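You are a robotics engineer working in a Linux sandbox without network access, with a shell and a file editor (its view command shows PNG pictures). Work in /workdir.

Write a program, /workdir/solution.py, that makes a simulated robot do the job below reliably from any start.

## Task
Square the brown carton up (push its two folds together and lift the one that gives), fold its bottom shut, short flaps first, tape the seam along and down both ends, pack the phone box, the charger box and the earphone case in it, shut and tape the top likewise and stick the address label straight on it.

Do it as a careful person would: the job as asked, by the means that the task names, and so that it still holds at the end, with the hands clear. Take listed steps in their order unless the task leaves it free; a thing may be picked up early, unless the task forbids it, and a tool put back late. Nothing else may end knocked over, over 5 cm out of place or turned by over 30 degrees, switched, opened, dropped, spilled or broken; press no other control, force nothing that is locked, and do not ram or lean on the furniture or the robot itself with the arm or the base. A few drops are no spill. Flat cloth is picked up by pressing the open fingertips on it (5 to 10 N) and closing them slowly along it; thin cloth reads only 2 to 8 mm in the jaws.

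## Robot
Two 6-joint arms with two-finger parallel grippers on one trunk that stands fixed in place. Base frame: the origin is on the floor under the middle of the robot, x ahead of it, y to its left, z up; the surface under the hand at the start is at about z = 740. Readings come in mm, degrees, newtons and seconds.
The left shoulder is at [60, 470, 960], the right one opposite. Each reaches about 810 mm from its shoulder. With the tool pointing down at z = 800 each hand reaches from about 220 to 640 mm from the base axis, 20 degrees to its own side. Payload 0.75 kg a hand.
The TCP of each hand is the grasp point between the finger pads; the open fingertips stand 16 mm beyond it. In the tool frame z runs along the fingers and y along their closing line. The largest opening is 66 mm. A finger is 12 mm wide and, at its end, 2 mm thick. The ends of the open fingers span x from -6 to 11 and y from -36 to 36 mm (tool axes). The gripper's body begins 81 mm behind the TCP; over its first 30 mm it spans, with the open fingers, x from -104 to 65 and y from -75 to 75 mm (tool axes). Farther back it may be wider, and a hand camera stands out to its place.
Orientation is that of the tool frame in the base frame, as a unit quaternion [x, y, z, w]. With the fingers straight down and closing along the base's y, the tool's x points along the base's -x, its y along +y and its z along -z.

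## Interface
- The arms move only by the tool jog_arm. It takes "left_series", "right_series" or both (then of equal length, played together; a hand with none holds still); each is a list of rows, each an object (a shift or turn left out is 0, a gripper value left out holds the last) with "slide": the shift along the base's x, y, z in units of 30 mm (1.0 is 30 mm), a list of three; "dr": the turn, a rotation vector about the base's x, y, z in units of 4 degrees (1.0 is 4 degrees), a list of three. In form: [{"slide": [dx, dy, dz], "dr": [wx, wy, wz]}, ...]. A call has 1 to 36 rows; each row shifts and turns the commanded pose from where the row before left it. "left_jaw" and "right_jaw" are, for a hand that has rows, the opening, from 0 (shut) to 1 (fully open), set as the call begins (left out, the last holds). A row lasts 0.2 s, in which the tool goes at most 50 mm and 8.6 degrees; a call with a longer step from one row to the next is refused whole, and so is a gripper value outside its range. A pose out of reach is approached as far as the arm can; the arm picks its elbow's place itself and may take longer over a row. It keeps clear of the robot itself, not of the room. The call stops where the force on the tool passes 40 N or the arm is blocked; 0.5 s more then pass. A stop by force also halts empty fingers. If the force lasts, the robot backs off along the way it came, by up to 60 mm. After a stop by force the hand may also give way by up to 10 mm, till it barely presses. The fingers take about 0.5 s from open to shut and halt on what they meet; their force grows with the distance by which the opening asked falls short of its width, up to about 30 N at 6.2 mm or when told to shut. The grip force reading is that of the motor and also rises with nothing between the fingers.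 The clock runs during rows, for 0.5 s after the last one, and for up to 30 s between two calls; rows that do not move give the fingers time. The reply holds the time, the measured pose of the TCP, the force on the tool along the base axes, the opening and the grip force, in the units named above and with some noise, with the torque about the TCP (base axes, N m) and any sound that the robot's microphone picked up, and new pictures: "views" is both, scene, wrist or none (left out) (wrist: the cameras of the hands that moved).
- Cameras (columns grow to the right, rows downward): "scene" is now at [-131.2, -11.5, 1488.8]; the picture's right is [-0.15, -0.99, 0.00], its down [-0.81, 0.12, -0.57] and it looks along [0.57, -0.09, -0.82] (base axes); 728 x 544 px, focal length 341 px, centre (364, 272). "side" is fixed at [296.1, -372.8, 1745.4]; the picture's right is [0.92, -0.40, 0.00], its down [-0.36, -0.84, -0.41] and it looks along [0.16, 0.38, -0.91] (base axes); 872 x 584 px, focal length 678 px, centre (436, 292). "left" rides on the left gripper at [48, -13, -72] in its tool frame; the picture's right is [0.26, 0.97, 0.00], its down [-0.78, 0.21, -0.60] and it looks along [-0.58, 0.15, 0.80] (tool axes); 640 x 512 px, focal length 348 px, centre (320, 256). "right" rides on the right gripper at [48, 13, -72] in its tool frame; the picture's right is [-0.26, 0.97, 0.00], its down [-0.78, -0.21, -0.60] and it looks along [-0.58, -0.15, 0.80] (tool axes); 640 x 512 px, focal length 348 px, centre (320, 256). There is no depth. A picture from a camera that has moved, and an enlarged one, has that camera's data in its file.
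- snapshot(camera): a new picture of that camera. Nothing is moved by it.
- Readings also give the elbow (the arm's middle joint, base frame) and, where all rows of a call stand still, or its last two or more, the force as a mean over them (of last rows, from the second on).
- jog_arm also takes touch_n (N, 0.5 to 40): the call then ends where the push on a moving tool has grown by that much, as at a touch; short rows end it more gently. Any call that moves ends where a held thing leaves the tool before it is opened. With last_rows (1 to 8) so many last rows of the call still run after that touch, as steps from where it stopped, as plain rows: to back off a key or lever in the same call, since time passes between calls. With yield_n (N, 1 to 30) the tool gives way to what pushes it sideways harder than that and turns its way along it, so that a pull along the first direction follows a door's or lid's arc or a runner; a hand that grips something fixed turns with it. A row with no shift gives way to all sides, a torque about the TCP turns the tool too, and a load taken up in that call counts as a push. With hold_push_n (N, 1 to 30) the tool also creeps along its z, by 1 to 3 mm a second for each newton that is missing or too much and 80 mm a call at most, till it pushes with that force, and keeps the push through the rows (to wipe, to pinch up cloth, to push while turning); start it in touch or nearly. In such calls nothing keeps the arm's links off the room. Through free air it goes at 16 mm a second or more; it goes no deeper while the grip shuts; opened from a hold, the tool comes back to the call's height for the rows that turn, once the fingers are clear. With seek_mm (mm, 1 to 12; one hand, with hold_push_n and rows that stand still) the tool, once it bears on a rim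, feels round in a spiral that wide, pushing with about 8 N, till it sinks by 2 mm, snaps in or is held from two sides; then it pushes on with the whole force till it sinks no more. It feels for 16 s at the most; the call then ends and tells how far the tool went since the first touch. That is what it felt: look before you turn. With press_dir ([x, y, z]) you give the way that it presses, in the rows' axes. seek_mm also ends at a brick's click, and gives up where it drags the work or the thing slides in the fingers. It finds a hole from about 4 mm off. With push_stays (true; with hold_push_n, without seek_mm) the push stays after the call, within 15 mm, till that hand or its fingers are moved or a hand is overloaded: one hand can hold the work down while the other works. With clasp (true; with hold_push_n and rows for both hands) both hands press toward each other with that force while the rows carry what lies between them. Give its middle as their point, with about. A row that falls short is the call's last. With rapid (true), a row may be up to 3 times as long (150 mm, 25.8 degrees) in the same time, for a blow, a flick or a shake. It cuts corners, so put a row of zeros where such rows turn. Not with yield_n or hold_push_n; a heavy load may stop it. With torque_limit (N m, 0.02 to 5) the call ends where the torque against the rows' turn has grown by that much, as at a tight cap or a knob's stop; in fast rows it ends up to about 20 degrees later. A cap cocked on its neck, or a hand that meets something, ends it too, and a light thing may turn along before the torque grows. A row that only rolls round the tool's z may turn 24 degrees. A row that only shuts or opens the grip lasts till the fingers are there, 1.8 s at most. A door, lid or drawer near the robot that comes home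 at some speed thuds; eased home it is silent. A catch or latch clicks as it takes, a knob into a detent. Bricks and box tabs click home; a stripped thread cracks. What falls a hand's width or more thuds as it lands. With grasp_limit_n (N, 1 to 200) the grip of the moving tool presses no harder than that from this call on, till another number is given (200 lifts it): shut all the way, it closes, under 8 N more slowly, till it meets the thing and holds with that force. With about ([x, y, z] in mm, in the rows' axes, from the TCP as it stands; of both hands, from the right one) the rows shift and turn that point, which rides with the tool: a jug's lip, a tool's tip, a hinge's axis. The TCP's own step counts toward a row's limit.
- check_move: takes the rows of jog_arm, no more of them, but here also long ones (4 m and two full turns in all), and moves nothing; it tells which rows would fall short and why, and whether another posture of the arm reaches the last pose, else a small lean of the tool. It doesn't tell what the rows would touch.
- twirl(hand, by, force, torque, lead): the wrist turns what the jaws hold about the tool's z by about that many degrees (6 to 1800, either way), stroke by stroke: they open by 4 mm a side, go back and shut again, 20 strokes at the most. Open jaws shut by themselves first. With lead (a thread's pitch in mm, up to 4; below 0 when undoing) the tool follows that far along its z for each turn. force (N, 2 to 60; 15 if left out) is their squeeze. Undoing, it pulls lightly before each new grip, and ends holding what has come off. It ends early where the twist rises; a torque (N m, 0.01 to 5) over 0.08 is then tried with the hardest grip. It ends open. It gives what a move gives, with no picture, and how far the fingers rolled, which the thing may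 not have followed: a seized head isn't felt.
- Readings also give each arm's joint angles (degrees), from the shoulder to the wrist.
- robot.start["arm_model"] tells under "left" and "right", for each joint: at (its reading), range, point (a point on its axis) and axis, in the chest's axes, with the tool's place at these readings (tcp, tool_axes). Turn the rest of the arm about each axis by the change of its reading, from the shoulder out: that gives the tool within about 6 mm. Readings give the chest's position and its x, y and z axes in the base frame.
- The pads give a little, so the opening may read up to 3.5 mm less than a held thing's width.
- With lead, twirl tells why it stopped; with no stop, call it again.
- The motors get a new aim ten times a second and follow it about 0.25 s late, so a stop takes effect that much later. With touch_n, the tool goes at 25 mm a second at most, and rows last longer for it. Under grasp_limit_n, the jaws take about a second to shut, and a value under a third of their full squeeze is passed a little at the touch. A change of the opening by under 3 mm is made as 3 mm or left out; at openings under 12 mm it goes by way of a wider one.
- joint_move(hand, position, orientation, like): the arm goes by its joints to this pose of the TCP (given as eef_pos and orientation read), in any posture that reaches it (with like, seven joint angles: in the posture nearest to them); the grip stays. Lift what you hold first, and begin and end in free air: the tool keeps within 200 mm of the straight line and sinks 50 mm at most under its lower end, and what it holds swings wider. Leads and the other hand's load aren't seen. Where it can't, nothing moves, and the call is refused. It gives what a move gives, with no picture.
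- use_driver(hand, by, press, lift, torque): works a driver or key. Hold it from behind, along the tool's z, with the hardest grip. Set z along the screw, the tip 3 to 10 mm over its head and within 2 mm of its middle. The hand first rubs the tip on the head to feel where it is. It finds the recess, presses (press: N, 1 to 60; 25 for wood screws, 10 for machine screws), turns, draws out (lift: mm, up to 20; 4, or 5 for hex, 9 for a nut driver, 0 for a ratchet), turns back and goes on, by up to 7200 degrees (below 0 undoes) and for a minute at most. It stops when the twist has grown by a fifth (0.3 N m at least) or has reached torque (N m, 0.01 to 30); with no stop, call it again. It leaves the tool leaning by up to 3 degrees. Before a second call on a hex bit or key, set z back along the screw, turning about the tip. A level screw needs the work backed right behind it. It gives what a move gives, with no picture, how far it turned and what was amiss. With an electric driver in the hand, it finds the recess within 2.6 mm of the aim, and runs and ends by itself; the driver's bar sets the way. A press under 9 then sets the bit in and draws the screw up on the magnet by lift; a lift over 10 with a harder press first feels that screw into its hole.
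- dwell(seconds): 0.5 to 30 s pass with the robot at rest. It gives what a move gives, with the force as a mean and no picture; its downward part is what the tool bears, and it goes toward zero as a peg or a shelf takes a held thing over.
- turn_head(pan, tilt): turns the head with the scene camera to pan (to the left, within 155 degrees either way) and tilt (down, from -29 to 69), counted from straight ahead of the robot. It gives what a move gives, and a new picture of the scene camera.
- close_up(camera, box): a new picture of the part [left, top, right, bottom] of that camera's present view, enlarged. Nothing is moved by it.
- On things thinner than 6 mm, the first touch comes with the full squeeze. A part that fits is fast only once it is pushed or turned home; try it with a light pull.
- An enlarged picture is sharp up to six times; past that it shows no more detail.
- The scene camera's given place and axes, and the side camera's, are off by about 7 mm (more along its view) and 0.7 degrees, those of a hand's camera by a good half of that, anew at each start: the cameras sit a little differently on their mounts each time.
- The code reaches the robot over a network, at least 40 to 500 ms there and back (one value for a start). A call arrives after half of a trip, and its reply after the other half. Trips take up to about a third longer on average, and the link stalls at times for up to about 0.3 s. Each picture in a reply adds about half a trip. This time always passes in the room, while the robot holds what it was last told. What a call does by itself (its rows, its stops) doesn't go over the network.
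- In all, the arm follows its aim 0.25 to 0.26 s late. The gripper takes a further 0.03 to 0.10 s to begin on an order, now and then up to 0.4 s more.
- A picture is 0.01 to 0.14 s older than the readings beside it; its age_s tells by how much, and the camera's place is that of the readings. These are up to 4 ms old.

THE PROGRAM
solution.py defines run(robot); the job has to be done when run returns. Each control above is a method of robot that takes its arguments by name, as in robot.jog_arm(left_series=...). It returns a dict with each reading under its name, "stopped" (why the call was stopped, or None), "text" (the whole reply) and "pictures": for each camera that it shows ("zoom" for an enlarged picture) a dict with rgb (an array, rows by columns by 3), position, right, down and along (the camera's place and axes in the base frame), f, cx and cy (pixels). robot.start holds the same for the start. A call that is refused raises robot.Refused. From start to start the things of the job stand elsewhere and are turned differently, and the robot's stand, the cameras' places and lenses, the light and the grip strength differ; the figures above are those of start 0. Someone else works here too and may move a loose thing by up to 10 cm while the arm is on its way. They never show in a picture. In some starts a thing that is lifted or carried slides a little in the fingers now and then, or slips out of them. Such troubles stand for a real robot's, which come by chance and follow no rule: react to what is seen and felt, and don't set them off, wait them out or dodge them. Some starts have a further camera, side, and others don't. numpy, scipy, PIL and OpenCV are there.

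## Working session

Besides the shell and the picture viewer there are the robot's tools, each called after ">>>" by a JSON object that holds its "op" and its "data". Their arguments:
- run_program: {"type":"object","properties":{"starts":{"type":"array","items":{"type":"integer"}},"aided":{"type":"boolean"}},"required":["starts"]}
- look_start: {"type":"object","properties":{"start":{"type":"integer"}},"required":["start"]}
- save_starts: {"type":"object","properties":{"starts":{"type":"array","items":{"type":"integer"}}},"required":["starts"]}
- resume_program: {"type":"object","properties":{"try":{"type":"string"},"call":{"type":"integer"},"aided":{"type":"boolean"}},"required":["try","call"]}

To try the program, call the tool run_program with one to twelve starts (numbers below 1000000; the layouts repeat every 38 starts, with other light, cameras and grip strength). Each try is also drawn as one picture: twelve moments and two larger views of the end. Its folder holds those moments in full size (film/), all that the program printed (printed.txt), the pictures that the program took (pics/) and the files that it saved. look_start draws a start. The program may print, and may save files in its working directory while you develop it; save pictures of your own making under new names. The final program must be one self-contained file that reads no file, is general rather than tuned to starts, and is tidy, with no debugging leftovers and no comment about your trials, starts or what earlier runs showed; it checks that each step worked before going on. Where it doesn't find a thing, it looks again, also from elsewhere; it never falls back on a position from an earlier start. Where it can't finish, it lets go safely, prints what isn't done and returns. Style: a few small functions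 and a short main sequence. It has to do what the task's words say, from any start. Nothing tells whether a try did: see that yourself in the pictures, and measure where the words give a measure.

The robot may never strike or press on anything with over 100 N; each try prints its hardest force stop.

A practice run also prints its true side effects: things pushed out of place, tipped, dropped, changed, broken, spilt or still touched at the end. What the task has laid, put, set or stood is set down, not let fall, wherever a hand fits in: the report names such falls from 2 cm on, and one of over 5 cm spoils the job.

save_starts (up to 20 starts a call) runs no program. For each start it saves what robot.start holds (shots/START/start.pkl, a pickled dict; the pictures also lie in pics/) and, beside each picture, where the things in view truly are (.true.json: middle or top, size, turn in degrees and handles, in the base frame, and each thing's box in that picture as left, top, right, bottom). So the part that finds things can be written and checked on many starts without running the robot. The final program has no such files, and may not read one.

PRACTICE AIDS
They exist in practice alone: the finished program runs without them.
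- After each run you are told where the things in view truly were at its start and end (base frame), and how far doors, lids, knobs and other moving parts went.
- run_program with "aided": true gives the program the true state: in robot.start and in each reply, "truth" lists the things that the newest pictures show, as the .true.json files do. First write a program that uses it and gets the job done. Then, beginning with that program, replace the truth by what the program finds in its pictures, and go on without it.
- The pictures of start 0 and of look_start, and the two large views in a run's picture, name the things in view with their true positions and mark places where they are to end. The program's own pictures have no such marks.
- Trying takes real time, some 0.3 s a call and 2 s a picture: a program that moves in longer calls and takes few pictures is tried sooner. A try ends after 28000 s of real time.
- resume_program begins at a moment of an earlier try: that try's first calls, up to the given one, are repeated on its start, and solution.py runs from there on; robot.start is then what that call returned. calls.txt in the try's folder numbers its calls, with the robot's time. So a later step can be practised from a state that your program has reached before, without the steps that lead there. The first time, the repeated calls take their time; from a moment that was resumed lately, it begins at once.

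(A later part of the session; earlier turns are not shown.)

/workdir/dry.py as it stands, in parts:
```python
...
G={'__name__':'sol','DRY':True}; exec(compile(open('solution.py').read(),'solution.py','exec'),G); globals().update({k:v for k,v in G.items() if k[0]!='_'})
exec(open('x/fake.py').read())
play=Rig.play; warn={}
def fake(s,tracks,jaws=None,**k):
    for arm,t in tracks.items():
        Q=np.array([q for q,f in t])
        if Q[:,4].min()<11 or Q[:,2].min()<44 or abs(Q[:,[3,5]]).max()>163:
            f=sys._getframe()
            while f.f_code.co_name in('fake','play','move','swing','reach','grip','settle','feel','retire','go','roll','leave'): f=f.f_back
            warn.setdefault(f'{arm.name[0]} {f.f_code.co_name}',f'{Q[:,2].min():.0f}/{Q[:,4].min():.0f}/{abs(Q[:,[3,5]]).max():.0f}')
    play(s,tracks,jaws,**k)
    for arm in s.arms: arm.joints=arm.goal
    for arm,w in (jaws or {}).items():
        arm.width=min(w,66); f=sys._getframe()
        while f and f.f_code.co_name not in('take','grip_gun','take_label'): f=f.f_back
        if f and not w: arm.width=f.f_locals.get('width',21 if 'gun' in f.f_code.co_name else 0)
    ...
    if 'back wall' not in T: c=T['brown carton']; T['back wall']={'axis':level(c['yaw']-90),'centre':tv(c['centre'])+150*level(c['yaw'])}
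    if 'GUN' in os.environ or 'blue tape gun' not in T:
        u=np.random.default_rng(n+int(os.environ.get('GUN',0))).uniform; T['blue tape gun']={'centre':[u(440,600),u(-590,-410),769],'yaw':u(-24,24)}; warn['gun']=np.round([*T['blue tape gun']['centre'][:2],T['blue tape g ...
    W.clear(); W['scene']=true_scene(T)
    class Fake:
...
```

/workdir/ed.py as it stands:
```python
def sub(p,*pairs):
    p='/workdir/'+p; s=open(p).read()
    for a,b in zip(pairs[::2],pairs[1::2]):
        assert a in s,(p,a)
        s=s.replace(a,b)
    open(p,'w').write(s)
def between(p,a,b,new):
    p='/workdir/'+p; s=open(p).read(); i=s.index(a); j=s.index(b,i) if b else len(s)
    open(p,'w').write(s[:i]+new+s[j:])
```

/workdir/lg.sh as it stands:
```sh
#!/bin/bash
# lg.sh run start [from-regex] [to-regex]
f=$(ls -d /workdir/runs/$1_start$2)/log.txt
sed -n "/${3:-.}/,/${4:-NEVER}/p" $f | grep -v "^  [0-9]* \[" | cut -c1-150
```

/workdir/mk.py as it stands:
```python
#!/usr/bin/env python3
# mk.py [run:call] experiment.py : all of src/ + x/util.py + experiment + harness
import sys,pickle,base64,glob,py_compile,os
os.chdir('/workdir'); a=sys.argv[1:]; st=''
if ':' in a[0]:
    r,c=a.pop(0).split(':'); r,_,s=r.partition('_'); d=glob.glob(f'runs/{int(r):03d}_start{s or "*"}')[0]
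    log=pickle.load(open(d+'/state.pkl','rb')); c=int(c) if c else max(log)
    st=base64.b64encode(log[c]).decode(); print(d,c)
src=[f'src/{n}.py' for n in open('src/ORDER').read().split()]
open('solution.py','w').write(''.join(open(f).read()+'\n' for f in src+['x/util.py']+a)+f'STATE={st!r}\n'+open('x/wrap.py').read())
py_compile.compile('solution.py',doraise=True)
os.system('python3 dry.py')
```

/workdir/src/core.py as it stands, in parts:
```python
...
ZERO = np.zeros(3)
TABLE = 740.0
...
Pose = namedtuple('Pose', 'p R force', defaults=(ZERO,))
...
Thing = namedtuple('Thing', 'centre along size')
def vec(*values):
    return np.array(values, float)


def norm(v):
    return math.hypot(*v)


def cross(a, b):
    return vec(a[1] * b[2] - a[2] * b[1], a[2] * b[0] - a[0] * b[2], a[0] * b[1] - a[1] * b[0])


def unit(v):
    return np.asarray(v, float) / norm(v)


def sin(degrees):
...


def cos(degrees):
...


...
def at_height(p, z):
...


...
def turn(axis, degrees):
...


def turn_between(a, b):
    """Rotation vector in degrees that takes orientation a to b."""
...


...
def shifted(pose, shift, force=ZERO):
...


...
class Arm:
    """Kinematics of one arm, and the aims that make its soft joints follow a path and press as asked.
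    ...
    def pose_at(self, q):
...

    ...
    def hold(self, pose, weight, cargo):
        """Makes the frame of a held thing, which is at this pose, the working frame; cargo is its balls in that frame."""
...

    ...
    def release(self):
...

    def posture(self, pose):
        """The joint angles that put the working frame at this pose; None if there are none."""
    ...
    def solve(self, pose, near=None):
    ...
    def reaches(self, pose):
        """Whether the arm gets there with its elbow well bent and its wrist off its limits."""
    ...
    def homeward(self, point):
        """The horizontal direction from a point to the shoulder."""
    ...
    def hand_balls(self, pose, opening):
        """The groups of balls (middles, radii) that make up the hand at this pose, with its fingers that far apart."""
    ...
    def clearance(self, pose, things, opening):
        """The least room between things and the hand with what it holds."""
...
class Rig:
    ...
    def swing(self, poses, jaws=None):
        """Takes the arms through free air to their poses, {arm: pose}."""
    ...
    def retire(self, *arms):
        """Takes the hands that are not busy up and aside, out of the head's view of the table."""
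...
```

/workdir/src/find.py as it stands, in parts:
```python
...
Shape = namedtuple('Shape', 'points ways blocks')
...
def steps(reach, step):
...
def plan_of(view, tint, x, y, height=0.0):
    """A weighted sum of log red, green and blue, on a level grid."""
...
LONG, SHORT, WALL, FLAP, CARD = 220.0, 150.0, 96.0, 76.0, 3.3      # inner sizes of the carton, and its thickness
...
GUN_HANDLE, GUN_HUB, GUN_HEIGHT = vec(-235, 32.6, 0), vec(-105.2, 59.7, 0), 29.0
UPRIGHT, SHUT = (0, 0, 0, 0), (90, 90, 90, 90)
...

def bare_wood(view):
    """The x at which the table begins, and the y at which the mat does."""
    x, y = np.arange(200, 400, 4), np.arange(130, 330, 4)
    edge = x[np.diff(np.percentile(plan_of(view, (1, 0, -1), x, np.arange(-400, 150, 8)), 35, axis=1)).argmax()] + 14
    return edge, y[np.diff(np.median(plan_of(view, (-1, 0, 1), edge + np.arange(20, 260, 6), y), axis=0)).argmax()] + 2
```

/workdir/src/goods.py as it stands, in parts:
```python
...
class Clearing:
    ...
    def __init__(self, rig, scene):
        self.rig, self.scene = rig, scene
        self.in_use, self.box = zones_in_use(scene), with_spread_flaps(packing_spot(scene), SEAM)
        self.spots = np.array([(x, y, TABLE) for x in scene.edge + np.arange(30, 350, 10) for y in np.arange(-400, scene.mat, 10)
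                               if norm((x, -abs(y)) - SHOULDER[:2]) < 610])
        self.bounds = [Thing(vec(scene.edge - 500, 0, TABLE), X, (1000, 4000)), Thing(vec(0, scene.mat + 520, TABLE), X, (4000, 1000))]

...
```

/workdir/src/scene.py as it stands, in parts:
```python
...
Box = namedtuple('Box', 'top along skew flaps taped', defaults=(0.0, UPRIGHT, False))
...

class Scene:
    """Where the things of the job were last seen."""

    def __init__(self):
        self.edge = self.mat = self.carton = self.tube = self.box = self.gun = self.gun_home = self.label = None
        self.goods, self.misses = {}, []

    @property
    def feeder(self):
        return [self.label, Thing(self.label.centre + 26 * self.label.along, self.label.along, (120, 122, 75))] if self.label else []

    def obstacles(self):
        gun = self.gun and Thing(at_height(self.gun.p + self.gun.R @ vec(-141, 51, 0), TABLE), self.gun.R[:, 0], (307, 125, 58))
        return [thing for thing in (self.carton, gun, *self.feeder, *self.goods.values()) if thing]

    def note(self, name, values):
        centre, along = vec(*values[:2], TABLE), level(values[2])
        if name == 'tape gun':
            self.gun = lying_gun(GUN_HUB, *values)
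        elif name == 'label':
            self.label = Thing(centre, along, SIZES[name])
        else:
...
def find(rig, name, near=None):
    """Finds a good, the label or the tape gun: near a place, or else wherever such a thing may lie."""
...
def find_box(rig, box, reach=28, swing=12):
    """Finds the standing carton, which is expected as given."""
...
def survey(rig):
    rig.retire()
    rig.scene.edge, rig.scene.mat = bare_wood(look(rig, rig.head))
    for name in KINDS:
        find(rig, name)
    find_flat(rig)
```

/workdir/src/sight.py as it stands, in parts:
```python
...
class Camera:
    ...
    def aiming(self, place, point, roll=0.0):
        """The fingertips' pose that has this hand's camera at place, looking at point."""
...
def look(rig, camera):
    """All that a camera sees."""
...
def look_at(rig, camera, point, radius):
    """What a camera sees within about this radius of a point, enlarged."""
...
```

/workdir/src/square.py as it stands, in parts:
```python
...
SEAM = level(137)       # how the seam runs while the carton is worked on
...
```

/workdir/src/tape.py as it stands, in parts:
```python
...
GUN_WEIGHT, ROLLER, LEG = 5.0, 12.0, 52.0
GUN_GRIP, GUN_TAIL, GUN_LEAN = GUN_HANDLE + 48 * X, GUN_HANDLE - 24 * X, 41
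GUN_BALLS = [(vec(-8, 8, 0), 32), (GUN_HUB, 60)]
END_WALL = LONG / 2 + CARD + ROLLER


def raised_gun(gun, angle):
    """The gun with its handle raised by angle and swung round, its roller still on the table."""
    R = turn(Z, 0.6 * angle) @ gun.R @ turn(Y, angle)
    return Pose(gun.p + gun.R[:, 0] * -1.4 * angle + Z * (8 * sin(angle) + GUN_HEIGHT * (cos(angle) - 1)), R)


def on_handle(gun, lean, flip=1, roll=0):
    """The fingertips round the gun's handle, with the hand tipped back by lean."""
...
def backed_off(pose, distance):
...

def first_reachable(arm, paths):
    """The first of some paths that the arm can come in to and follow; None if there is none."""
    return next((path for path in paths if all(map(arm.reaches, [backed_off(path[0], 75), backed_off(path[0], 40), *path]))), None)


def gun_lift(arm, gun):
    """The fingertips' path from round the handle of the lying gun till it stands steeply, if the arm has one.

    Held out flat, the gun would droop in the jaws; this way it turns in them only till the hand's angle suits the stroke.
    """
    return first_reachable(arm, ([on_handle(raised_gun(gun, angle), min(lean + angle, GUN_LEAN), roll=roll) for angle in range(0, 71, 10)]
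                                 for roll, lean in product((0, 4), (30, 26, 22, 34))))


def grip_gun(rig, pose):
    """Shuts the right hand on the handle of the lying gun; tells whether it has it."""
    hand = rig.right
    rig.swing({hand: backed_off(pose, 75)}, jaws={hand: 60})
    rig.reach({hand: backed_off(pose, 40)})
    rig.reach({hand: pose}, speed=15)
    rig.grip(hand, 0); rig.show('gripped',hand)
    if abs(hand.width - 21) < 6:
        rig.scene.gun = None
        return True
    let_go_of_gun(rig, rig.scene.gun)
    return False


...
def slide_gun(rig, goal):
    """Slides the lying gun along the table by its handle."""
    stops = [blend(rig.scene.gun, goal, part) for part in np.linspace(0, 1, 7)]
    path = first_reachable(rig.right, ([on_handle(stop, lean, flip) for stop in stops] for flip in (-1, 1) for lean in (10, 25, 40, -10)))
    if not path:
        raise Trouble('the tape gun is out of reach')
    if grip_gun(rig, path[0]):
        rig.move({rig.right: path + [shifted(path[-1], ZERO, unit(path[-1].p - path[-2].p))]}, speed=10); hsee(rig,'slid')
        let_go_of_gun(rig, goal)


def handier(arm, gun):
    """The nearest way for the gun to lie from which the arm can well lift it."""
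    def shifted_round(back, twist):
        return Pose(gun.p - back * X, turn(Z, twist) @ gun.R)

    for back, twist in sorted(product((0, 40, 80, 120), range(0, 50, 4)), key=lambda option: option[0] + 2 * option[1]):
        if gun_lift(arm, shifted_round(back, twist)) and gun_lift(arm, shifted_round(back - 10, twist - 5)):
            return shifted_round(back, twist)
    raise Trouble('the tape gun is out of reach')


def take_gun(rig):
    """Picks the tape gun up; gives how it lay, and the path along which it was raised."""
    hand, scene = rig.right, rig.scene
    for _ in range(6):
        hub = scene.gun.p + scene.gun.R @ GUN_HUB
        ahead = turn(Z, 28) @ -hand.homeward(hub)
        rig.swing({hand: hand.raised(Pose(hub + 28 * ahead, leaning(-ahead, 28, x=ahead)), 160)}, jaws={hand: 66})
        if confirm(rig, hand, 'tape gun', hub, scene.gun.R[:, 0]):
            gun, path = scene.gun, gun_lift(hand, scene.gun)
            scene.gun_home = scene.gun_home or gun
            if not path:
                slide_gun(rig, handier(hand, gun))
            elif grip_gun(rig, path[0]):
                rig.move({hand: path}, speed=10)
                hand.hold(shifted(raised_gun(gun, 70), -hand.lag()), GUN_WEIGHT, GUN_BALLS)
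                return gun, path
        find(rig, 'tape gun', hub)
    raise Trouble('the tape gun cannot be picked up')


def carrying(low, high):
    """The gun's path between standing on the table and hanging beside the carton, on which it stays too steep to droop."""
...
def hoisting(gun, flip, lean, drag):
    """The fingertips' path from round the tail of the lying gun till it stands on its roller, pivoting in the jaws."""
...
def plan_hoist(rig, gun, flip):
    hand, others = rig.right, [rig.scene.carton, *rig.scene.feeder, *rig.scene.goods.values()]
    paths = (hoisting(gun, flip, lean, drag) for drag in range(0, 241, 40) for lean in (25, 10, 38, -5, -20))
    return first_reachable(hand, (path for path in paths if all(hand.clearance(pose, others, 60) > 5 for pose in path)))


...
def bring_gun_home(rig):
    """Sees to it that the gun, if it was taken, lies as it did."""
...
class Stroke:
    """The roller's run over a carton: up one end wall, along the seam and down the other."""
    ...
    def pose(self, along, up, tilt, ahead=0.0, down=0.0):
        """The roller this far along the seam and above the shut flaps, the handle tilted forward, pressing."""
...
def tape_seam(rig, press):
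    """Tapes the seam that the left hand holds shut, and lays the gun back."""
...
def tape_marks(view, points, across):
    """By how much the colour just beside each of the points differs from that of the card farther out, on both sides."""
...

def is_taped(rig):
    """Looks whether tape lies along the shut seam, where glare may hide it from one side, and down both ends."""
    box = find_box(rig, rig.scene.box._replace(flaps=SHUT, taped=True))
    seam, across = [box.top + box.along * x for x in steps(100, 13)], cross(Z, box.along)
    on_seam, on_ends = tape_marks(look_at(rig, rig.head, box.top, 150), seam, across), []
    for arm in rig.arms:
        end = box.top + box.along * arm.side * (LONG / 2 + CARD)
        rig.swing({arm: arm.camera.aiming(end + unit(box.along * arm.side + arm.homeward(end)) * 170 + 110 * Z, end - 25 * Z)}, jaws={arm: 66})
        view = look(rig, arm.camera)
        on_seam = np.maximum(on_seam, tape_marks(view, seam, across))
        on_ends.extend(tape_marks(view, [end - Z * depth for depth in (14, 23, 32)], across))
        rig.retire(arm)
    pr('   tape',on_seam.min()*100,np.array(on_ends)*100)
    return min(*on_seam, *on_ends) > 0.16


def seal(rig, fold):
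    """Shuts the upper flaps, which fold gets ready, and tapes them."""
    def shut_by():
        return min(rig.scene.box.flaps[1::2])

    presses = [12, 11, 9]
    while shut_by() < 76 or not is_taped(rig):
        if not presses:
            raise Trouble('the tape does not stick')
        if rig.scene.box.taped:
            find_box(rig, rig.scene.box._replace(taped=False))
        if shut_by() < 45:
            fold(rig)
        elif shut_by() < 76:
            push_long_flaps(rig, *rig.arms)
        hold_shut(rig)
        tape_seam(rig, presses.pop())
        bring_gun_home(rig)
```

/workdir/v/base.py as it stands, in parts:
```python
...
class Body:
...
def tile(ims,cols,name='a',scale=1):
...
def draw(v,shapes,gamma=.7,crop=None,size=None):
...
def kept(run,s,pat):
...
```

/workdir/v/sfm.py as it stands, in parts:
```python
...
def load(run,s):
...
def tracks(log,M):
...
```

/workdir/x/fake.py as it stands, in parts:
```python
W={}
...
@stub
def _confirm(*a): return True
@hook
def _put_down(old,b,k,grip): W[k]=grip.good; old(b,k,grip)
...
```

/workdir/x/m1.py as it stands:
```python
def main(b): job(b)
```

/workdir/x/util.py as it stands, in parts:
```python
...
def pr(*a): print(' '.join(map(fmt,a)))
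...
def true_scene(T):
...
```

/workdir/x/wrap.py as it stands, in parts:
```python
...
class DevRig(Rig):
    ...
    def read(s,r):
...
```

View /workdir/tmp/a.png

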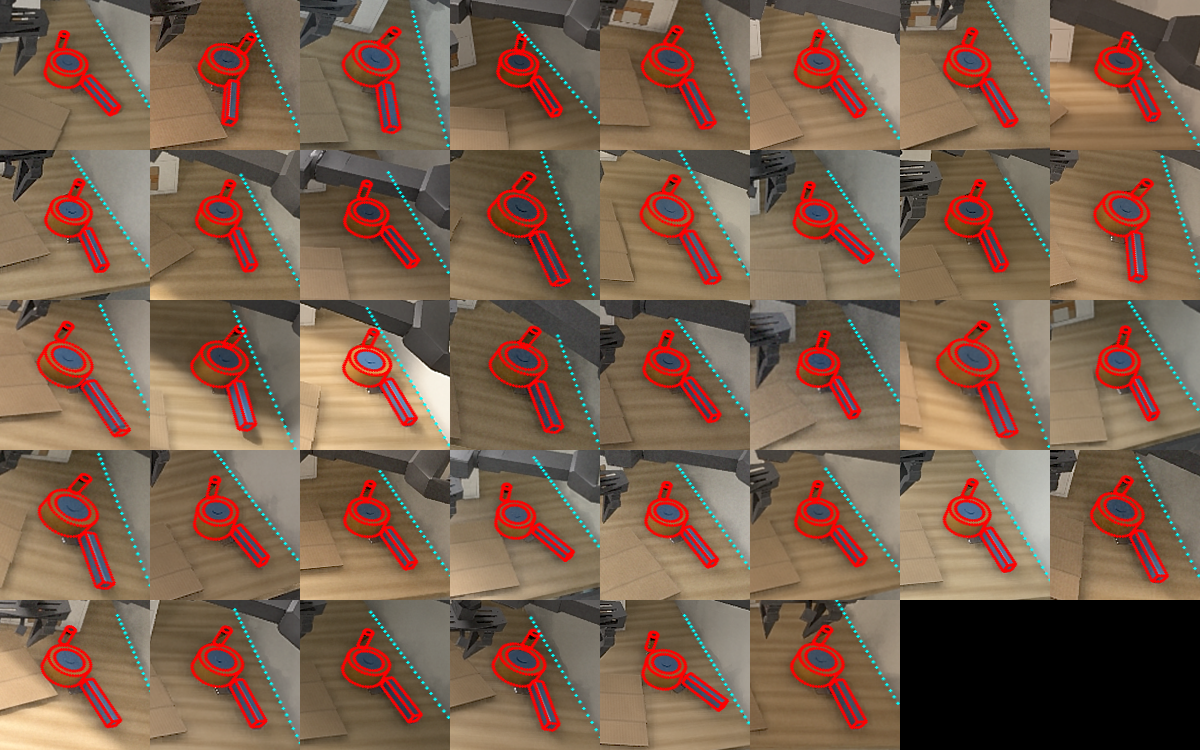

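```bash
cd /workdir && cat > tmp/g2.py <<'E'
exec(open('v/base.py').read())
guns=pickle.load(open('tmp/guns.pkl','rb')); a=Arm('right')
def raised(gun,angle,sw,aside,back=1.4):
    R = turn(Z, sw * angle) @ gun.R @ turn(Y, angle)
    return Pose(gun.p + gun.R[:, 0] * -back * angle + Y*aside*angle + Z * (8 * sin(angle) + GUN_HEIGHT * (cos(angle) - 1)), R)
box=Box(vec(372,-106,912),SEAM); beside=Stroke(None,box,9).pose(-150,36,-12)
def room(p,wall,op=22): return min((c[:,1]-r).min() for c,r in a.hand_balls(p,op))-wall
for n,g in guns.items():
    R=turn(Z,g['yaw']); gun=Pose(vec(*g['centre'])+R@vec(141.5,-50.5,0),R); wall=g['side']-16; s=f"{n:2d} y{g['yaw']:4.0f}"
    for sw,aside in((.6,0),(.6,1),(.3,0),(.3,.7),(0,0),(0,.5)):
        a.release()
        P=first_reachable(a,([on_handle(raised(gun,an,sw,aside),min(lean+an,GUN_LEAN),roll=roll) for an in range(0,71,10)] for roll,lean in product((0,4),(30,26,22,34))))
        if not P: s+='      -    '; continue
        r=min(room(p,wall) for p in P); a.joints=a.solve(P[-1]); a.hold(raised(gun,70,sw,aside),5,GUN_BALLS)
        C=carrying(a.pose,beside); ok=all(map(a.reaches,C))
        s+=f' {r:4.0f}/{min(room(p,wall) for p in C):4.0f}{" !"[not ok]}'
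    print(s)
E
python3 tmp/g2.py
```

```text
 0 y  16   13/  73    47/ 143    54/  97    70/ 144       -          -    
 1 y -18      -          -          -          -          -          -    
 2 y  -1      -          -          -          -          -          -    
 3 y  -4  -22/  17    14/  87     8/  23    33/  72       -          -    
 4 y  10   13/  64    50/ 134    46/  83    64/ 132       -          -    
 5 y   5  -35/   8     0/  78    -4/  26    16/  75       -          -    
 6 y   6   32/  76    65/ 145    61/  91       -          -          -    
 7 y  -1      -          -          -          -          -          -    
 8 y  -6    7/  43    43/ 113    37/  50    63/  99       -          -    
 9 y  -1   -2/  39    32/ 107    27/  47       -          -          -    
10 y  12  -11/  43    26/ 113    27/  68    44/ 116       -          -    
11 y   9  -26/  23    12/  93     9/  44    27/  93       -          -    
12 y   5   -7/  35    25/ 105    21/  48    41/  97       -          -    
13 y  17  -33/  28     1/  98     9/  55    25/ 102    29/  63    33/  98 
14 y  -1      -       73/ 149       -          -          -          -    
15 y  -5      -          -          -          -          -          -    
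16 y  17   -6/  56    28/ 126    37/  80    52/ 128       -          -    
17 y  -5  -15/  23    21/  93    15/  30    40/  79       -          -    
18 y   3  -31/   8     2/  78    -3/  23    18/  72       -          -    
19 y   5      -          -          -          -          -          -    
20 y   5   -4/  37    30/ 107    26/  55    45/ 104       -          -    
21 y   3      -          -          -          -          -          -    
22 y   5   -9/  33    25/ 103    21/  51    41/ 100    48/  59       -    
23 y  -2      -          -          -          -          -          -    
24 y   3   -0/  41    32/ 111    27/  54    49/ 103       -          -    
25 y   5   -3/  40    32/ 110    28/  57    47/ 106       -          -    
26 y   5   -6/  36    28/ 106    24/  53    44/ 102       -          -    
27 y  21   14/  81    46/ 151    54/ 105    73/ 153       -          -    
28 y   8   -3/  44    35/ 114    31/  64    45/ 108       -          -    
29 y   5   -7/  35    28/ 105    23/  53    43/ 102       -          -    
30 y   5   -5/  36    29/ 106    24/  53    44/ 102       -          -    
31 y   4   -1/  41    31/ 111    27/  54    48/ 103       -          -    
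32 y  16   37/  98    71/ 168    76/ 121    92/ 169       -          -    
33 y   6  -12/  31    23/ 101    19/  49    39/  98       -          -    
34 y   5   -3/  38    31/ 108    27/  55    47/ 104    54/  63       -    
35 y  -6  -12/  24    25/  94    18/  31       -          -          -    
36 y  27  -37/  42    -7/ 112    -2/  65    15/ 114    28/  84    33/ 119 
37 y   2   34/  73    67/ 143    62/  87    84/ 136       -          -    
```

```bash
cd /workdir && cat >> tmp/g2.py <<'E'
print()
rng=np.random.default_rng(0); cases=[(g,rng.uniform(-1,1,3)*(10,6,2)) for g in guns.values() for _ in range(3)]
for sw,aside,back in((.3,0,1.4),(.3,.3,1.4),(.4,.4,1.4),(.4,.6,1.4),(.5,.8,1.4),(.6,1,1.4),(.3,.3,1),(.3,.3,1.8)):
    nr=nw=0
    for g,f in cases:
        R=turn(Z,g['yaw']+f[2]); gun=Pose(vec(*g['centre'])+vec(*f[:2],0)+R@vec(141.5,-50.5,0),R); wall=g['side']-16; a.release()
        P=first_reachable(a,([on_handle(raised(gun,an,sw,aside,back),min(lean+an,GUN_LEAN),roll=roll) for an in range(0,71,10)] for roll,lean in product((0,4),(30,26,22,34))))
        if not P: nr+=1
        elif min(room(p,wall) for p in P)<6: nw+=1
    print(sw,aside,back,nr,nw,len(cases))
E
python3 tmp/g2.py | tail -8
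```

```text
0.3 0 1.4 29 10 114
0.3 0.3 1.4 29 3 114
0.4 0.4 1.4 29 9 114
0.4 0.6 1.4 29 5 114
0.5 0.8 1.4 28 8 114
0.6 1 1.4 28 9 114
0.3 0.3 1 37 1 114
0.3 0.3 1.8 24 5 114
```

```bash
cd /workdir && cat > tmp/e.py <<'E'
from ed import *
between('src/find.py','def bare_wood(view):','@@END','''def bare_wood(view):
    """The x at which the table begins, the y at which the mat does, and the y at which the table ends on the right."""
    x, left, right = np.arange(200, 400, 4), np.arange(130, 330, 4), np.arange(-820, -560, 4)
    edge = x[np.diff(np.percentile(plan_of(view, (1, 0, -1), x, np.arange(-400, 150, 8)), 35, axis=1)).argmax()] + 14
    blueness = np.median(plan_of(view, (-1, 0, 1), edge + np.arange(20, 260, 6), left), axis=0)
    redness = np.percentile(plan_of(view, (1, 0, -1), edge + np.arange(10, 480, 6), right), 65, axis=0)
    return edge, left[np.diff(blueness).argmax()] + 2, right[(redness[2:] - redness[:-2]).argmax()] + 4
''') if 0 else None
s=open('src/find.py').read(); s=s[:s.index('def bare_wood(view):')]+'''def bare_wood(view):
    """The x at which the table begins, the y at which the mat does, and the y at which the table ends on the right."""
    x, left, right = np.arange(200, 400, 4), np.arange(130, 330, 4), np.arange(-820, -560, 4)
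    edge = x[np.diff(np.percentile(plan_of(view, (1, 0, -1), x, np.arange(-400, 150, 8)), 35, axis=1)).argmax()] + 14
    blueness = np.median(plan_of(view, (-1, 0, 1), edge + np.arange(20, 260, 6), left), axis=0)
    redness = np.percentile(plan_of(view, (1, 0, -1), edge + np.arange(10, 480, 6), right), 65, axis=0)
    return edge, left[np.diff(blueness).argmax()] + 2, right[(redness[2:] - redness[:-2]).argmax()] + 4
'''; open('src/find.py','w').write(s)
sub('src/scene.py','''        self.goods, self.misses = {}, []
''','''        self.goods, self.misses, self.side = {}, [], -600
''','''    def obstacles(self):
        gun = self.gun and Thing(at_height(self.gun.p + self.gun.R @ vec(-141, 51, 0), TABLE), self.gun.R[:, 0], (307, 125, 58))
        return [thing for thing in (self.carton, gun, *self.feeder, *self.goods.values()) if thing]
''','''    @property
    def wall(self):
        return Thing(vec(0, self.side - 516, TABLE), X, (4000, 1000, 2000))

    def obstacles(self):
        return [thing for thing in (self.carton, self.gun and block_round(self.gun), *self.feeder, *self.goods.values()) if thing]
''','rig.scene.edge, rig.scene.mat = bare_wood','rig.scene.edge, rig.scene.mat, rig.scene.side = bare_wood',
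'''class Scene:
''','''def block_round(gun, margin=0):
    return Thing(at_height(gun.p + gun.R @ vec(-141, 51, 0), TABLE), gun.R[:, 0], (307 + 2 * margin, 125 + 2 * margin, 58))


class Scene:
''')
sub('src/goods.py','''Thing(vec(0, scene.mat + 520, TABLE), X, (4000, 1000))]''','''Thing(vec(0, scene.mat + 520, TABLE), X, (4000, 1000)),
                       block_round(scene.gun, 40)]''')
sub('src/tape.py','''    """The gun with its handle raised by angle and swung round, its roller still on the table."""
    R = turn(Z, 0.6 * angle) @ gun.R @ turn(Y, angle)
    return Pose(gun.p + gun.R[:, 0] * -1.4 * angle + Z * (8 * sin(angle) + GUN_HEIGHT * (cos(angle) - 1)), R)''',
'''    """The gun with its handle raised by angle and swung round, and its roller drawn in along the table."""
    R = turn(Z, 0.3 * angle) @ gun.R @ turn(Y, angle)
    return Pose(gun.p + (0.3 * Y - 1.6 * gun.R[:, 0]) * angle + Z * (8 * sin(angle) + GUN_HEIGHT * (cos(angle) - 1)), R)''',
'''def first_reachable(arm, paths):
    """The first of some paths that the arm can come in to and follow; None if there is none."""
    return next((path for path in paths if all(map(arm.reaches, [backed_off(path[0], 75), backed_off(path[0], 40), *path]))), None)


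def gun_lift(arm, gun):''','''def first_clear(rig, paths, others=()):
    """The first of some paths that the right hand can come in to and follow, clear of the wall and others; None if there is none."""
    def clear(pose):
        return rig.right.reaches(pose) and rig.right.clearance(pose, [rig.scene.wall, *others], 60) > 5

    return next((path for path in paths if all(map(clear, [backed_off(path[0], 75), backed_off(path[0], 40), *path]))), None)


def gun_lift(rig, gun):''','first_reachable(arm, ([on_handle(raised','first_clear(rig, ([on_handle(raised','''for angle in range(0, 71, 10)]
                                 for roll''','''for angle in range(0, 71, 10)]
                             for roll''','first_reachable(rig.right, ([on_handle(stop','first_clear(rig, ([on_handle(stop',
'''def handier(arm, gun):
    """The nearest way for the gun to lie from which the arm can well lift it."""
    def shifted_round(back, twist):
        return Pose(gun.p - back * X, turn(Z, twist) @ gun.R)

    for back, twist in sorted(product((0, 40, 80, 120), range(0, 50, 4)), key=lambda option: option[0] + 2 * option[1]):
        if gun_lift(arm, shifted_round(back, twist)) and gun_lift(arm, shifted_round(back - 10, twist - 5)):
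            return shifted_round(back, twist)
''','''def handier(rig, gun):
    """The nearest way for the gun to lie from which the hand can well lift it."""
    def shifted_round(back, aside, twist):
        return Pose(gun.p + vec(-back, aside, 0), turn(Z, twist) @ gun.R)

    for option in sorted(product((0, 40, 80, 120), (0, 20, 40, 60, 80), range(0, 50, 4)), key=vec(1, 1, 2).dot):
        if all(gun_lift(rig, shifted_round(*option + error)) for error in (ZERO, vec(-10, 0, -5), vec(0, -8, 2))):
            return shifted_round(*option)
''','gun_lift(hand, scene.gun)','gun_lift(rig, scene.gun)','handier(hand, gun)','handier(rig, gun)',
'''    hand, others = rig.right, [rig.scene.carton, *rig.scene.feeder, *rig.scene.goods.values()]
    paths = (hoisting(gun, flip, lean, drag) for drag in range(0, 241, 40) for lean in (25, 10, 38, -5, -20))
    return first_reachable(hand, (path for path in paths if all(hand.clearance(pose, others, 60) > 5 for pose in path)))
''','''    paths = (hoisting(gun, flip, lean, drag) for drag in range(0, 241, 40) for lean in (25, 10, 38, -5, -20))
    return first_clear(rig, paths, [rig.scene.carton, *rig.scene.feeder, *rig.scene.goods.values()])
''')
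sub('dry.py',"""    if 'GUN' in os.environ or 'blue tape gun' not in T:
        u=np.random.default_rng(n+int(os.environ.get('GUN',0))).uniform; T['blue tape gun']={'centre':[u(440,600),u(-590,-410),769],'yaw':u(-24,24)}; warn['gun']=np.round([*T['blue tape gun']['centre'][:2],T['blue tape gun']['yaw']])
    W.clear(); W['scene']=true_scene(T)""","""    g=pickle.load(open('tmp/guns.pkl','rb'))[n]; T['blue tape gun']=g
    if 'GUN' in os.environ:
        u=np.random.default_rng(n+int(os.environ['GUN'])).uniform(-1,1,3); T['blue tape gun']={'centre':g['centre']+vec(15*u[0],6*u[1],0),'yaw':g['yaw']+3*u[2]}
    W.clear(); W['scene']=true_scene(T); W['scene'].side=g['side']""",
"""    play(s,tracks,jaws,**k)
""","""    if s.right in tracks and s.scene.gun_home or s.scene.gun:
        a=s.right; r=min([a.clearance(a.pose_at(q),[s.scene.wall],a.width) for q,f in tracks.get(a,[])[::2]],default=99)
        if r<4:
            f=sys._getframe()
            while f.f_code.co_name in('fake','play','move','swing','reach','grip','settle','feel','go','roll','leave'): f=f.f_back
            warn.setdefault(f'WALL {f.f_code.co_name}',round(r))
    play(s,tracks,jaws,**k)
""")
sub('x/fake.py',"@stub\ndef _confirm","@hook\ndef _slide_gun(old,b,g): warn.setdefault('slide',np.round([*(g.p-b.scene.gun.p)[:2],norm(turn_between(g.R,b.scene.gun.R))])); old(b,g)\n@stub\ndef _confirm")
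E
python3 tmp/e.py 2>&1 || PYTHONPATH=. python3 tmp/e.py; ./mk.py x/m1.py; time ./dryall.sh "untidy|Trouble|Error|WALL|slide"
```

```text
dry 25 ok 394 (r spread_long_flaps 101/36/163) (l views_of 41/95/15)
dry 1 ok 425 (slide [ 0. 60. 28.]) (r spread_long_flaps 101/36/163) (l views_of 41/95/15)
dry 2 ok 424 (slide [ 0. 40. 16.]) (r spread_long_flaps 101/36/163) (l views_of 41/95/15)
dry 5 ok 390 (slide [ 0. 20.  0.]) (WALL grip_gun 1) (r spread_long_flaps 101/36/163) (l views_of 41/95/15)
dry 7 ok 398 (slide [-40.  60.   8.]) (WALL grip_gun 0) (r spread_long_flaps 101/36/163) (l views_of 41/95/15)
dry 15 ok 411 (slide [ 0. 20. 16.]) (r spread_long_flaps 101/36/163) (l views_of 41/95/15)
dry 19 ok 412 (l push_short_flaps 44/58/10) (slide [-40.  20.   4.]) (l views_of 41/95/15)
dry 21 ok 414 (slide [0. 0. 8.]) (r spread_long_flaps 101/36/163) (l views_of 41/95/15)
dry 23 ok 399 (slide [ 0. 20. 12.]) (r spread_long_flaps 101/36/163) (l views_of 41/95/15)
dry 36 ok 423 (slide [ 0. 20.  0.]) (r spread_long_flaps 101/36/163) (l views_of 41/95/15)
done
real	2m56.535s
user	5m43.306s
sys	0m0.291s
```

```bash
cd /workdir && cat > tmp/e.py <<'E'
from ed import *
sub('src/tape.py','rig.swing({hand: backed_off(pose, 75)}, jaws={hand: 60})','rig.swing({hand: shifted(backed_off(pose, 75), 15 * Y)}, jaws={hand: 60})')
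E
PYTHONPATH=. python3 tmp/e.py; ./mk.py x/m1.py >/dev/null; ./dry.py 5 7; cat > x/g1.py <<'E'
def main(b):
    if 'DRY' in globals(): return
    b.scene.side=-634
    tape_seam(b,9); bring_gun_home(b); print(is_taped(b))
E
./mk.py 127_1:246 x/g1.py
```

```text
dry 5 ok 390 (slide [ 0. 20.  0.]) (r spread_long_flaps 101/36/163) (l views_of 41/95/15)
dry 7 ok 398 (slide [-40.  60.   8.]) (r spread_long_flaps 101/36/163) (l views_of 41/95/15)
dry 25 ok 246
runs/127_start1 246
```

>>> {"op": "resume_program", "data": {"try": "127_start1", "call": 246, "aided": true}}

```text
start 1: the program ran to its end; ended at 922 s after 88 calls; force stops 0; side effects: none; picture: runs/131_start1/film.png
truly, at the start (base frame, mm): brown carton middle [386.0, -165.0, 742.0], turned -80.0 degrees; phone box middle [320.0, 109.0, 757.0], turned -91.0 degrees; brown carton inside top [344.0, -172.0, 818.0], turned -80.0 degrees; charger box middle [411.0, 189.0, 757.0], turned 90.0 degrees; earphone case middle [487.0, 89.0, 752.0], turned 59.0 degrees; address label middle [611.0, 140.0, 815.0], turned -71.0 degrees; brown carton left bottom flap middle [299.0, -144.0, 748.0], turned to 0.0 degrees (shut 90.0, open 0.0); brown carton left wall middle [380.0, -130.0, 748.0], turned to 2.0 degrees (shut 90.0, open 0.0); brown carton front bottom flap middle [301.0, -180.0, 742.0], turned to 0.0 degrees (shut 90.0, open 0.0); brown carton left top flap middle [461.0, -116.0, 748.0], turned to 0.0 degrees (shut 90.0, open 0.0); brown carton front top flap middle [471.0, -150.0, 742.0], turned to 0.0 degrees (shut 90.0, open 0.0); brown carton back bottom flap middle [327.0, -327.0, 751.0], turned to 0.0 degrees (shut 90.0, open 0.0); brown carton back wall middle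 [412.0, -313.0, 751.0], turned to 178.0 degrees (shut 90.0, open 0.0); brown carton back top flap middle [497.0, -298.0, 751.0], turned to 0.0 degrees (shut 90.0, open 0.0); yellow test lead middle [325.0, 386.0, 743.0]; label feeder middle [635.0, 148.0, 777.0], turned -71.0 degrees
truly, at the end (base frame, mm): brown carton middle [429.0, -56.0, 864.0], turned 135.0 degrees; phone box middle [578.0, -145.0, 757.0], turned -90.0 degrees; brown carton inside top [375.0, -110.0, 906.0], turned 135.0 degrees; charger box middle [411.0, 189.0, 757.0], turned 90.0 degrees; earphone case middle [490.0, 110.0, 752.0], turned 90.0 degrees; address label middle [611.0, 140.0, 815.0], turned -71.0 degrees; yellow banana plug middle [303.0, 533.0, 746.0], turned 0.0 degrees; yellow banana plug middle [347.0, 533.0, 746.0], turned 0.0 degrees; white usb plug middle [408.0, 531.0, 744.0], turned 0.0 degrees; yellow test lead middle [325.0, 386.0, 743.0]; white usb plug middle [452.0, 531.0, 744.0], turned 0.0 degrees; white test lead middle [430.0, 389.0, 742.0]; blue tape gun middle [495.0, -475.0, 769.0], turned -18.0 degrees; brown carton back wall middle [317.0, -160.0, 864.0], turned to 92.6 degrees (shut 90.0, open 0.0); brown carton back bottom flap middle [343.0, -133.0, 912.0], turned to 90.4 degrees (shut 90.0, open 0.0); brown carton left bottom flap middle [426.0, -159.0, 907.0], turned to 92.1 degrees (shut 90.0, open 0.0)
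truly, parts that move: brown carton left bottom flap turns from 90 (shut) to 0 (open) degrees: 0 at the start, 0 to 92.1 on the way, 92.1 at the end; brown carton left wall turns from 90 (shut) to 0 (open) degrees: 2 at the start, 2 to 87.4 on the way, 87.4 at the end; brown carton front bottom flap turns from 90 (shut) to 0 (open) degrees: 0 at the start, 0 to 90.4 on the way, 90.4 at the end; brown carton left top flap turns from 90 (shut) to 0 (open) degrees: 0 at the start, 0 to 0 on the way, 0 at the end; brown carton front top flap turns from 90 (shut) to 0 (open) degrees: 0 at the start, 0 to 0.9 on the way, 0.9 at the end; brown carton back bottom flap turns from 90 (shut) to 0 (open) degrees: 0 at the start, 0 to 90.5 on the way, 90.4 at the end; brown carton back wall turns from 90 (shut) to 0 (open) degrees: 178 at the start, 92.6 to 178 on the way, 92.6 at the end; brown carton back top flap turns from 90 (shut) to 0 (open) degrees: 0 at the start, 0 to 2.5 on the way, 0.8 at the end
  280 [-125 1 -35 6] r [-126 3 -5] al -32 lag [-6 -1 0] box [0 0] 
  281 [-125 4 -35 5] r [-121 2 5] al -34 lag [-10 1 -7] box [0 0] 
  282 [-125 7 -35 5] r [-99 -2 14] al -36 lag [-27 3 -10] box [0 0] 
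  283 [-95 12 -25 1 9] r [-94 5 11] al -24 lag [2 -5 7] box [0 0] rip
  284 [-70 12 -11 1 9] r [-64 -2 11] al -11 lag [0 -3 1] box [0 0] rip
  285 [-45 12 1 1 9] r [-39 -4 11] al 0 lag [-1 -2 0] box [0 0] rip
  286 [-15 12 8 1 9] r [-9 -8 12] al 7 lag [-2 2 -2] box [0 0] rip
  291 [15 12 14 1 9] r [17 -4 12] al 14 lag [-1 4 -1] box [0 0] rip
  292 [45 12 23 1 9] r [44 0 11] al 25 lag [0 3 1] box [0 0] rip
  293 [72 12 33 1 9] r [69 1 12] al 35 lag [1 1 0] box [0 0] rip
  294 [95 12 40 1 9] r [95 0 11] al 41 lag [-3 2 0] box [0 0] rip
  295 [101 12 42 1 9] r [100 1 11] al 43 lag [-4 1 0] box [1 -1] 
  296 [107 12 42 1 9] r [105 1 12] al 44 lag [-3 2 1] box [0 -1] 
  297 [113 12 42 1 9] r [118 4 8] al 42 lag [-8 0 4] box [0 -1] 
  298 [119 12 42 1 9] r [135 6 -9] al 39 lag [-17 -6 20] box [0 -1] 
  299 [128 -18 53] r [127 -4 -12] al 54 lag [0 3 -8] box [0 -1] 
  300 [125 -18 53 -8 1] r [124 -2 -18] al 51 lag [8 5 -10] box [0 -1] rip
  301 [117 -52 53 -8] r [125 2 -57] al 48 lag [9 6 -14] box [0 -1] rip
TEXT 302 heard: snap
  302 [117 -52 46 -8] r [125 3 -58] al 41 lag [12 4 -13] box [0 -1] snap
  303 [129 0 30] r [140 1 -2] al 26 lag [1 3 -7] box [0 -1] 
  304 [105 42 21] r [114 -5 41] al 18 lag [0 7 -5] box [0 -1] 
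313 fallen [375 -513 769] 11 1 [378 -513 769] 11 0
  321 gripped r [425 -503 749] lag [0 -1 1] [-9 0 4] 22
  322 slid [495 -475 769] -18 0 [401 -462 769] hand [446 -478 749] [0 -1 1] [-8 -1 1] 22
326 fallen [397 -462 769] -18 1 [401 -462 769] -18 0
327 box [371 -110] 135 -2 [87 90 106 93] 42 e [2 0] 0 th 87 [-8 -1 14 3]
   tape 61 [73 66 63 25 19 17]
True
```

```bash
cd /workdir && cat > v/tp2.py <<'E'
exec(open('/workdir/v/base.py').read())
ims=[]
for b,vs in kept(sys.argv[1],sys.argv[2],'*tape'):
    pts,across=b.args
    if len(pts)!=3: continue
    v=vs[0]; rows=np.array([[p+across*a for a in(-13,13,-36,36)] for p in pts]).reshape(-1,3)
    ims.append(draw(v,[Shape(rows,None,[])],crop=(pts[1],110),size=400)); print(b.name,tape_marks(v,pts,across))
tile(ims,4)
E
python3 v/tp2.py 131 1
```

```text
131_1/v248_ctape [0.   0.04 0.  ]
131_1/v263_ctape [0.   0.05 0.  ]
131_1/v330_tape [0.73 0.66 0.63]
131_1/v333_tape [0.25 0.19 0.17]
```

View /workdir/tmp/a.png

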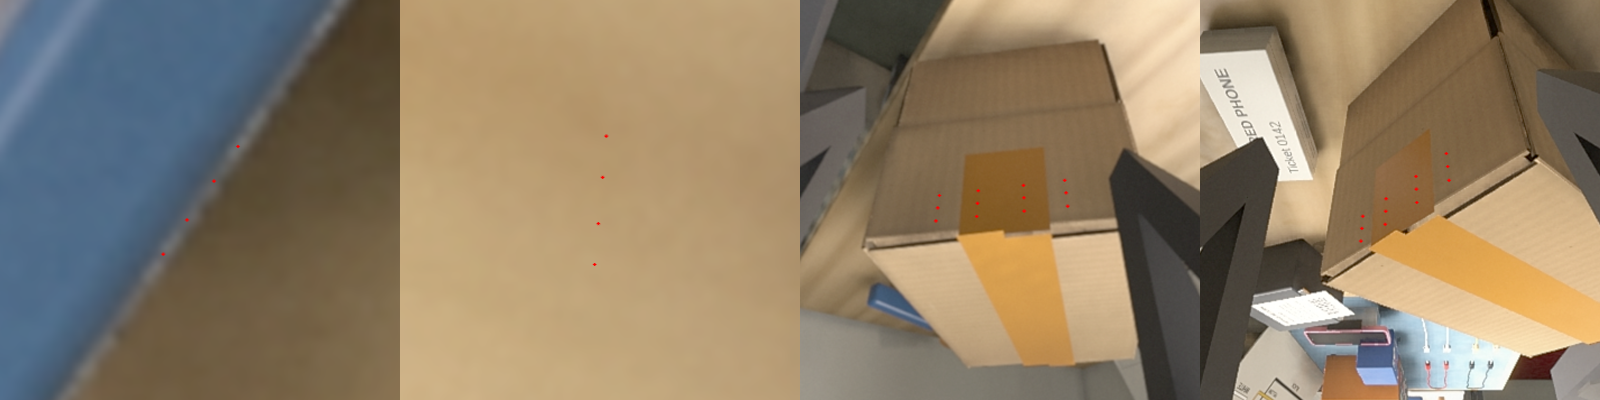

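```bash
cd /workdir && cat > tmp/e.py <<'E'
from ed import *
between('src/tape.py','def is_taped(rig):','def seal(rig, fold):','''def is_taped(rig):
    """Looks whether tape lies along the shut seam and down both ends; glare may hide it from one side."""
    box = find_box(rig, rig.scene.box._replace(flaps=SHUT, taped=True))
    seam, across = [box.top + box.along * x for x in steps(100, 13)], cross(Z, box.along)
    on_seam, on_ends = tape_marks(look_at(rig, rig.head, box.top, 150), seam, across), np.zeros((2, 3))
    for arm, on_end in zip(rig.arms, on_ends):
        end = box.top + box.along * arm.side * (LONG / 2 + CARD)
        for swing, height in ((0, 110), (25, 170)):
            if min(on_end) < TAPE_MARK:
                out = turn(Z, swing) @ unit(box.along * arm.side + arm.homeward(end))
                rig.swing({arm: arm.camera.aiming(end + out * 170 + height * Z, end - 25 * Z)}, jaws={arm: 66})
                view = look(rig, arm.camera)
                on_seam = np.maximum(on_seam, tape_marks(view, seam, across))
                on_end[:] = np.maximum(on_end, tape_marks(view, [end - Z * depth for depth in (14, 23, 32)], across))
        rig.retire(arm)
    pr('   tape',on_seam.min()*100,on_ends*100)
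    return min(on_seam.min(), on_ends.min()) > TAPE_MARK


''')
sub('src/tape.py','END_WALL = LONG / 2 + CARD + ROLLER\n','END_WALL = LONG / 2 + CARD + ROLLER\nTAPE_MARK = 0.14        # by how much the colour of tape differs from the card\'s at least\n')
E
PYTHONPATH=. python3 tmp/e.py; cat ed.py; grep -n "def seal" src/tape.py; cat > tmp/t.py <<'E'
exec(open('v/base.py').read())
for top in(vec(372,-106,912),vec(400,-106,912),vec(372,-84,838),vec(403,-70,838)):
  box=Box(top,SEAM)
  for arm in Body().arms:
    end = box.top + box.along * arm.side * (LONG / 2 + CARD)
    for swing,height in((0,110),(25,170),(-25,170),(25,110),(-25,110),(0,200)):
        out = turn(Z, swing) @ unit(box.along * arm.side + arm.homeward(end)); q=arm.posture(arm.camera.aiming(end + out * 170 + height * Z, end - 25 * Z))
        print(top[2],arm.name[0],swing,height,round(out@box.along*arm.side,2),None if q is None else q.round(),end=' | ')
    print()
E
python3 tmp/t.py | cut -c1-420; ./lg.sh 125 28 235 270 | cut -c1-200
```

```text
def sub(p,*pairs):
    p='/workdir/'+p; s=open(p).read()
    for a,b in zip(pairs[::2],pairs[1::2]):
        assert a in s,(p,a)
        s=s.replace(a,b)
    open(p,'w').write(s)
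def between(p,a,b,new):
    p='/workdir/'+p; s=open(p).read(); i=s.index(a); j=s.index(b,i) if b else len(s)
    open(p,'w').write(s[:i]+new+s[j:])
331:def seal(rig, fold):
912.0 l 0 110 0.98 [70. 10. 97. -5. 59.  3.] | 912.0 l 25 170 0.97 [75. 18. 74. -3. 85. 31.] | 912.0 l -25 170 0.81 [ 61.  13.  82.   1.  81. -33.] | 912.0 l 25 110 0.97 [ 77.  17.  87. -12.  67.  37.] | 912.0 l -25 110 0.81 [ 60.  10.  96.   5.  59. -36.] | 912.0 l 0 200 0.98 [68. 14. 75. -0. 91. -1.] | 
912.0 r 0 110 0.64 [ 19.  12.  95.  15.  69. -87.] | 912.0 r 25 170 0.9 [  21.   23.   67.    4.   90. -106.] | 912.0 r -25 170 0.25 [ 27.   3.  95.   2.  78. -49.] | 912.0 r 25 110 0.9 [  18.   24.   76.   15.   81. -111.] | 912.0 r -25 110 0.25 [ 25.   2. 107.  10.  59. -55.] | 912.0 r 0 200 0.64 [ 23.  12.  78.   0.  90. -78.] | 
912.0 l 0 110 0.99 [66. 12. 94. -4. 60.  0.] | 912.0 l 25 170 0.97 [72. 20. 71. -3. 86. 30.] | 912.0 l -25 170 0.82 [ 58.  15.  78.   1.  82. -34.] | 912.0 l 25 110 0.97 [ 74.  18.  85. -12.  67.  35.] | 912.0 l -25 110 0.82 [ 57.  13.  93.   6.  61. -38.] | 912.0 l 0 200 0.99 [65. 17. 72. -0. 92. -2.] | 
912.0 r 0 110 0.62 [ 18.  16.  88.  14.  71. -87.] | 912.0 r 25 170 0.9 [  19.   29.   57.    4.   94. -106.] | 912.0 r -25 170 0.23 [ 26.   8.  89.   2.  80. -50.] | 912.0 r 25 110 0.9 [  17.   29.   67.   15.   85. -110.] | 912.0 r -25 110 0.23 [ 24.   6. 102.  10.  60. -56.] | 912.0 r 0 200 0.62 [ 22.  17.  71.   0.  92. -78.] | 
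838.0 l 0 110 0.98 [ 69.  12. 109.  -6.  45.   4.] | 838.0 l 25 170 0.97 [74. 17. 91. -3. 70. 32.] | 838.0 l -25 170 0.81 [ 60.  12.  98.   1.  66. -34.] | 838.0 l 25 110 0.97 [ 77.  18. 100. -14.  53.  41.] | 838.0 l -25 110 0.81 [ 59.  13. 108.   7.  45. -39.] | 838.0 l 0 200 0.98 [67. 12. 93. -0. 75. -1.] | 
838.0 r 0 110 0.65 [ 22.  19.  99.  16.  57. -89.] | 838.0 r 25 170 0.91 [  23.   27.   75.    4.   78. -105.] | 838.0 r -25 170 0.27 [ 30.   9. 102.   2.  65. -48.] | 838.0 r 25 110 0.91 [  20.   30.   80.   16.   71. -113.] | 838.0 r -25 110 0.27 [ 28.  10. 112.  11.  46. -56.] | 838.0 r 0 200 0.65 [ 26.  16.  87.   0.  77. -77.] | 
838.0 l 0 110 0.99 [ 64.  12. 109.  -5.  44.   1.] | 838.0 l 25 170 0.96 [70. 17. 91. -3. 69. 30.] | 838.0 l -25 170 0.83 [ 56.  13.  97.   1.  66. -37.] | 838.0 l 25 110 0.96 [ 73.  18. 101. -14.  52.  39.] | 838.0 l -25 110 0.83 [ 54.  13. 108.   8.  46. -42.] | 838.0 l 0 200 0.99 [63. 12. 92. -0. 75. -3.] | 
838.0 r 0 110 0.64 [ 22.  24.  90.  15.  60. -87.] | 838.0 r 25 170 0.91 [  23.   34.   63.    4.   83. -104.] | 838.0 r -25 170 0.26 [ 30.  15.  93.   2.  68. -48.] | 838.0 r 25 110 0.91 [  20.   37.   69.   15.   75. -111.] | 838.0 r -25 110 0.26 [ 28.  16. 104.  11.  49. -55.] | 838.0 r 0 200 0.64 [ 26.  22.  77.   0.  80. -76.] | 
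```

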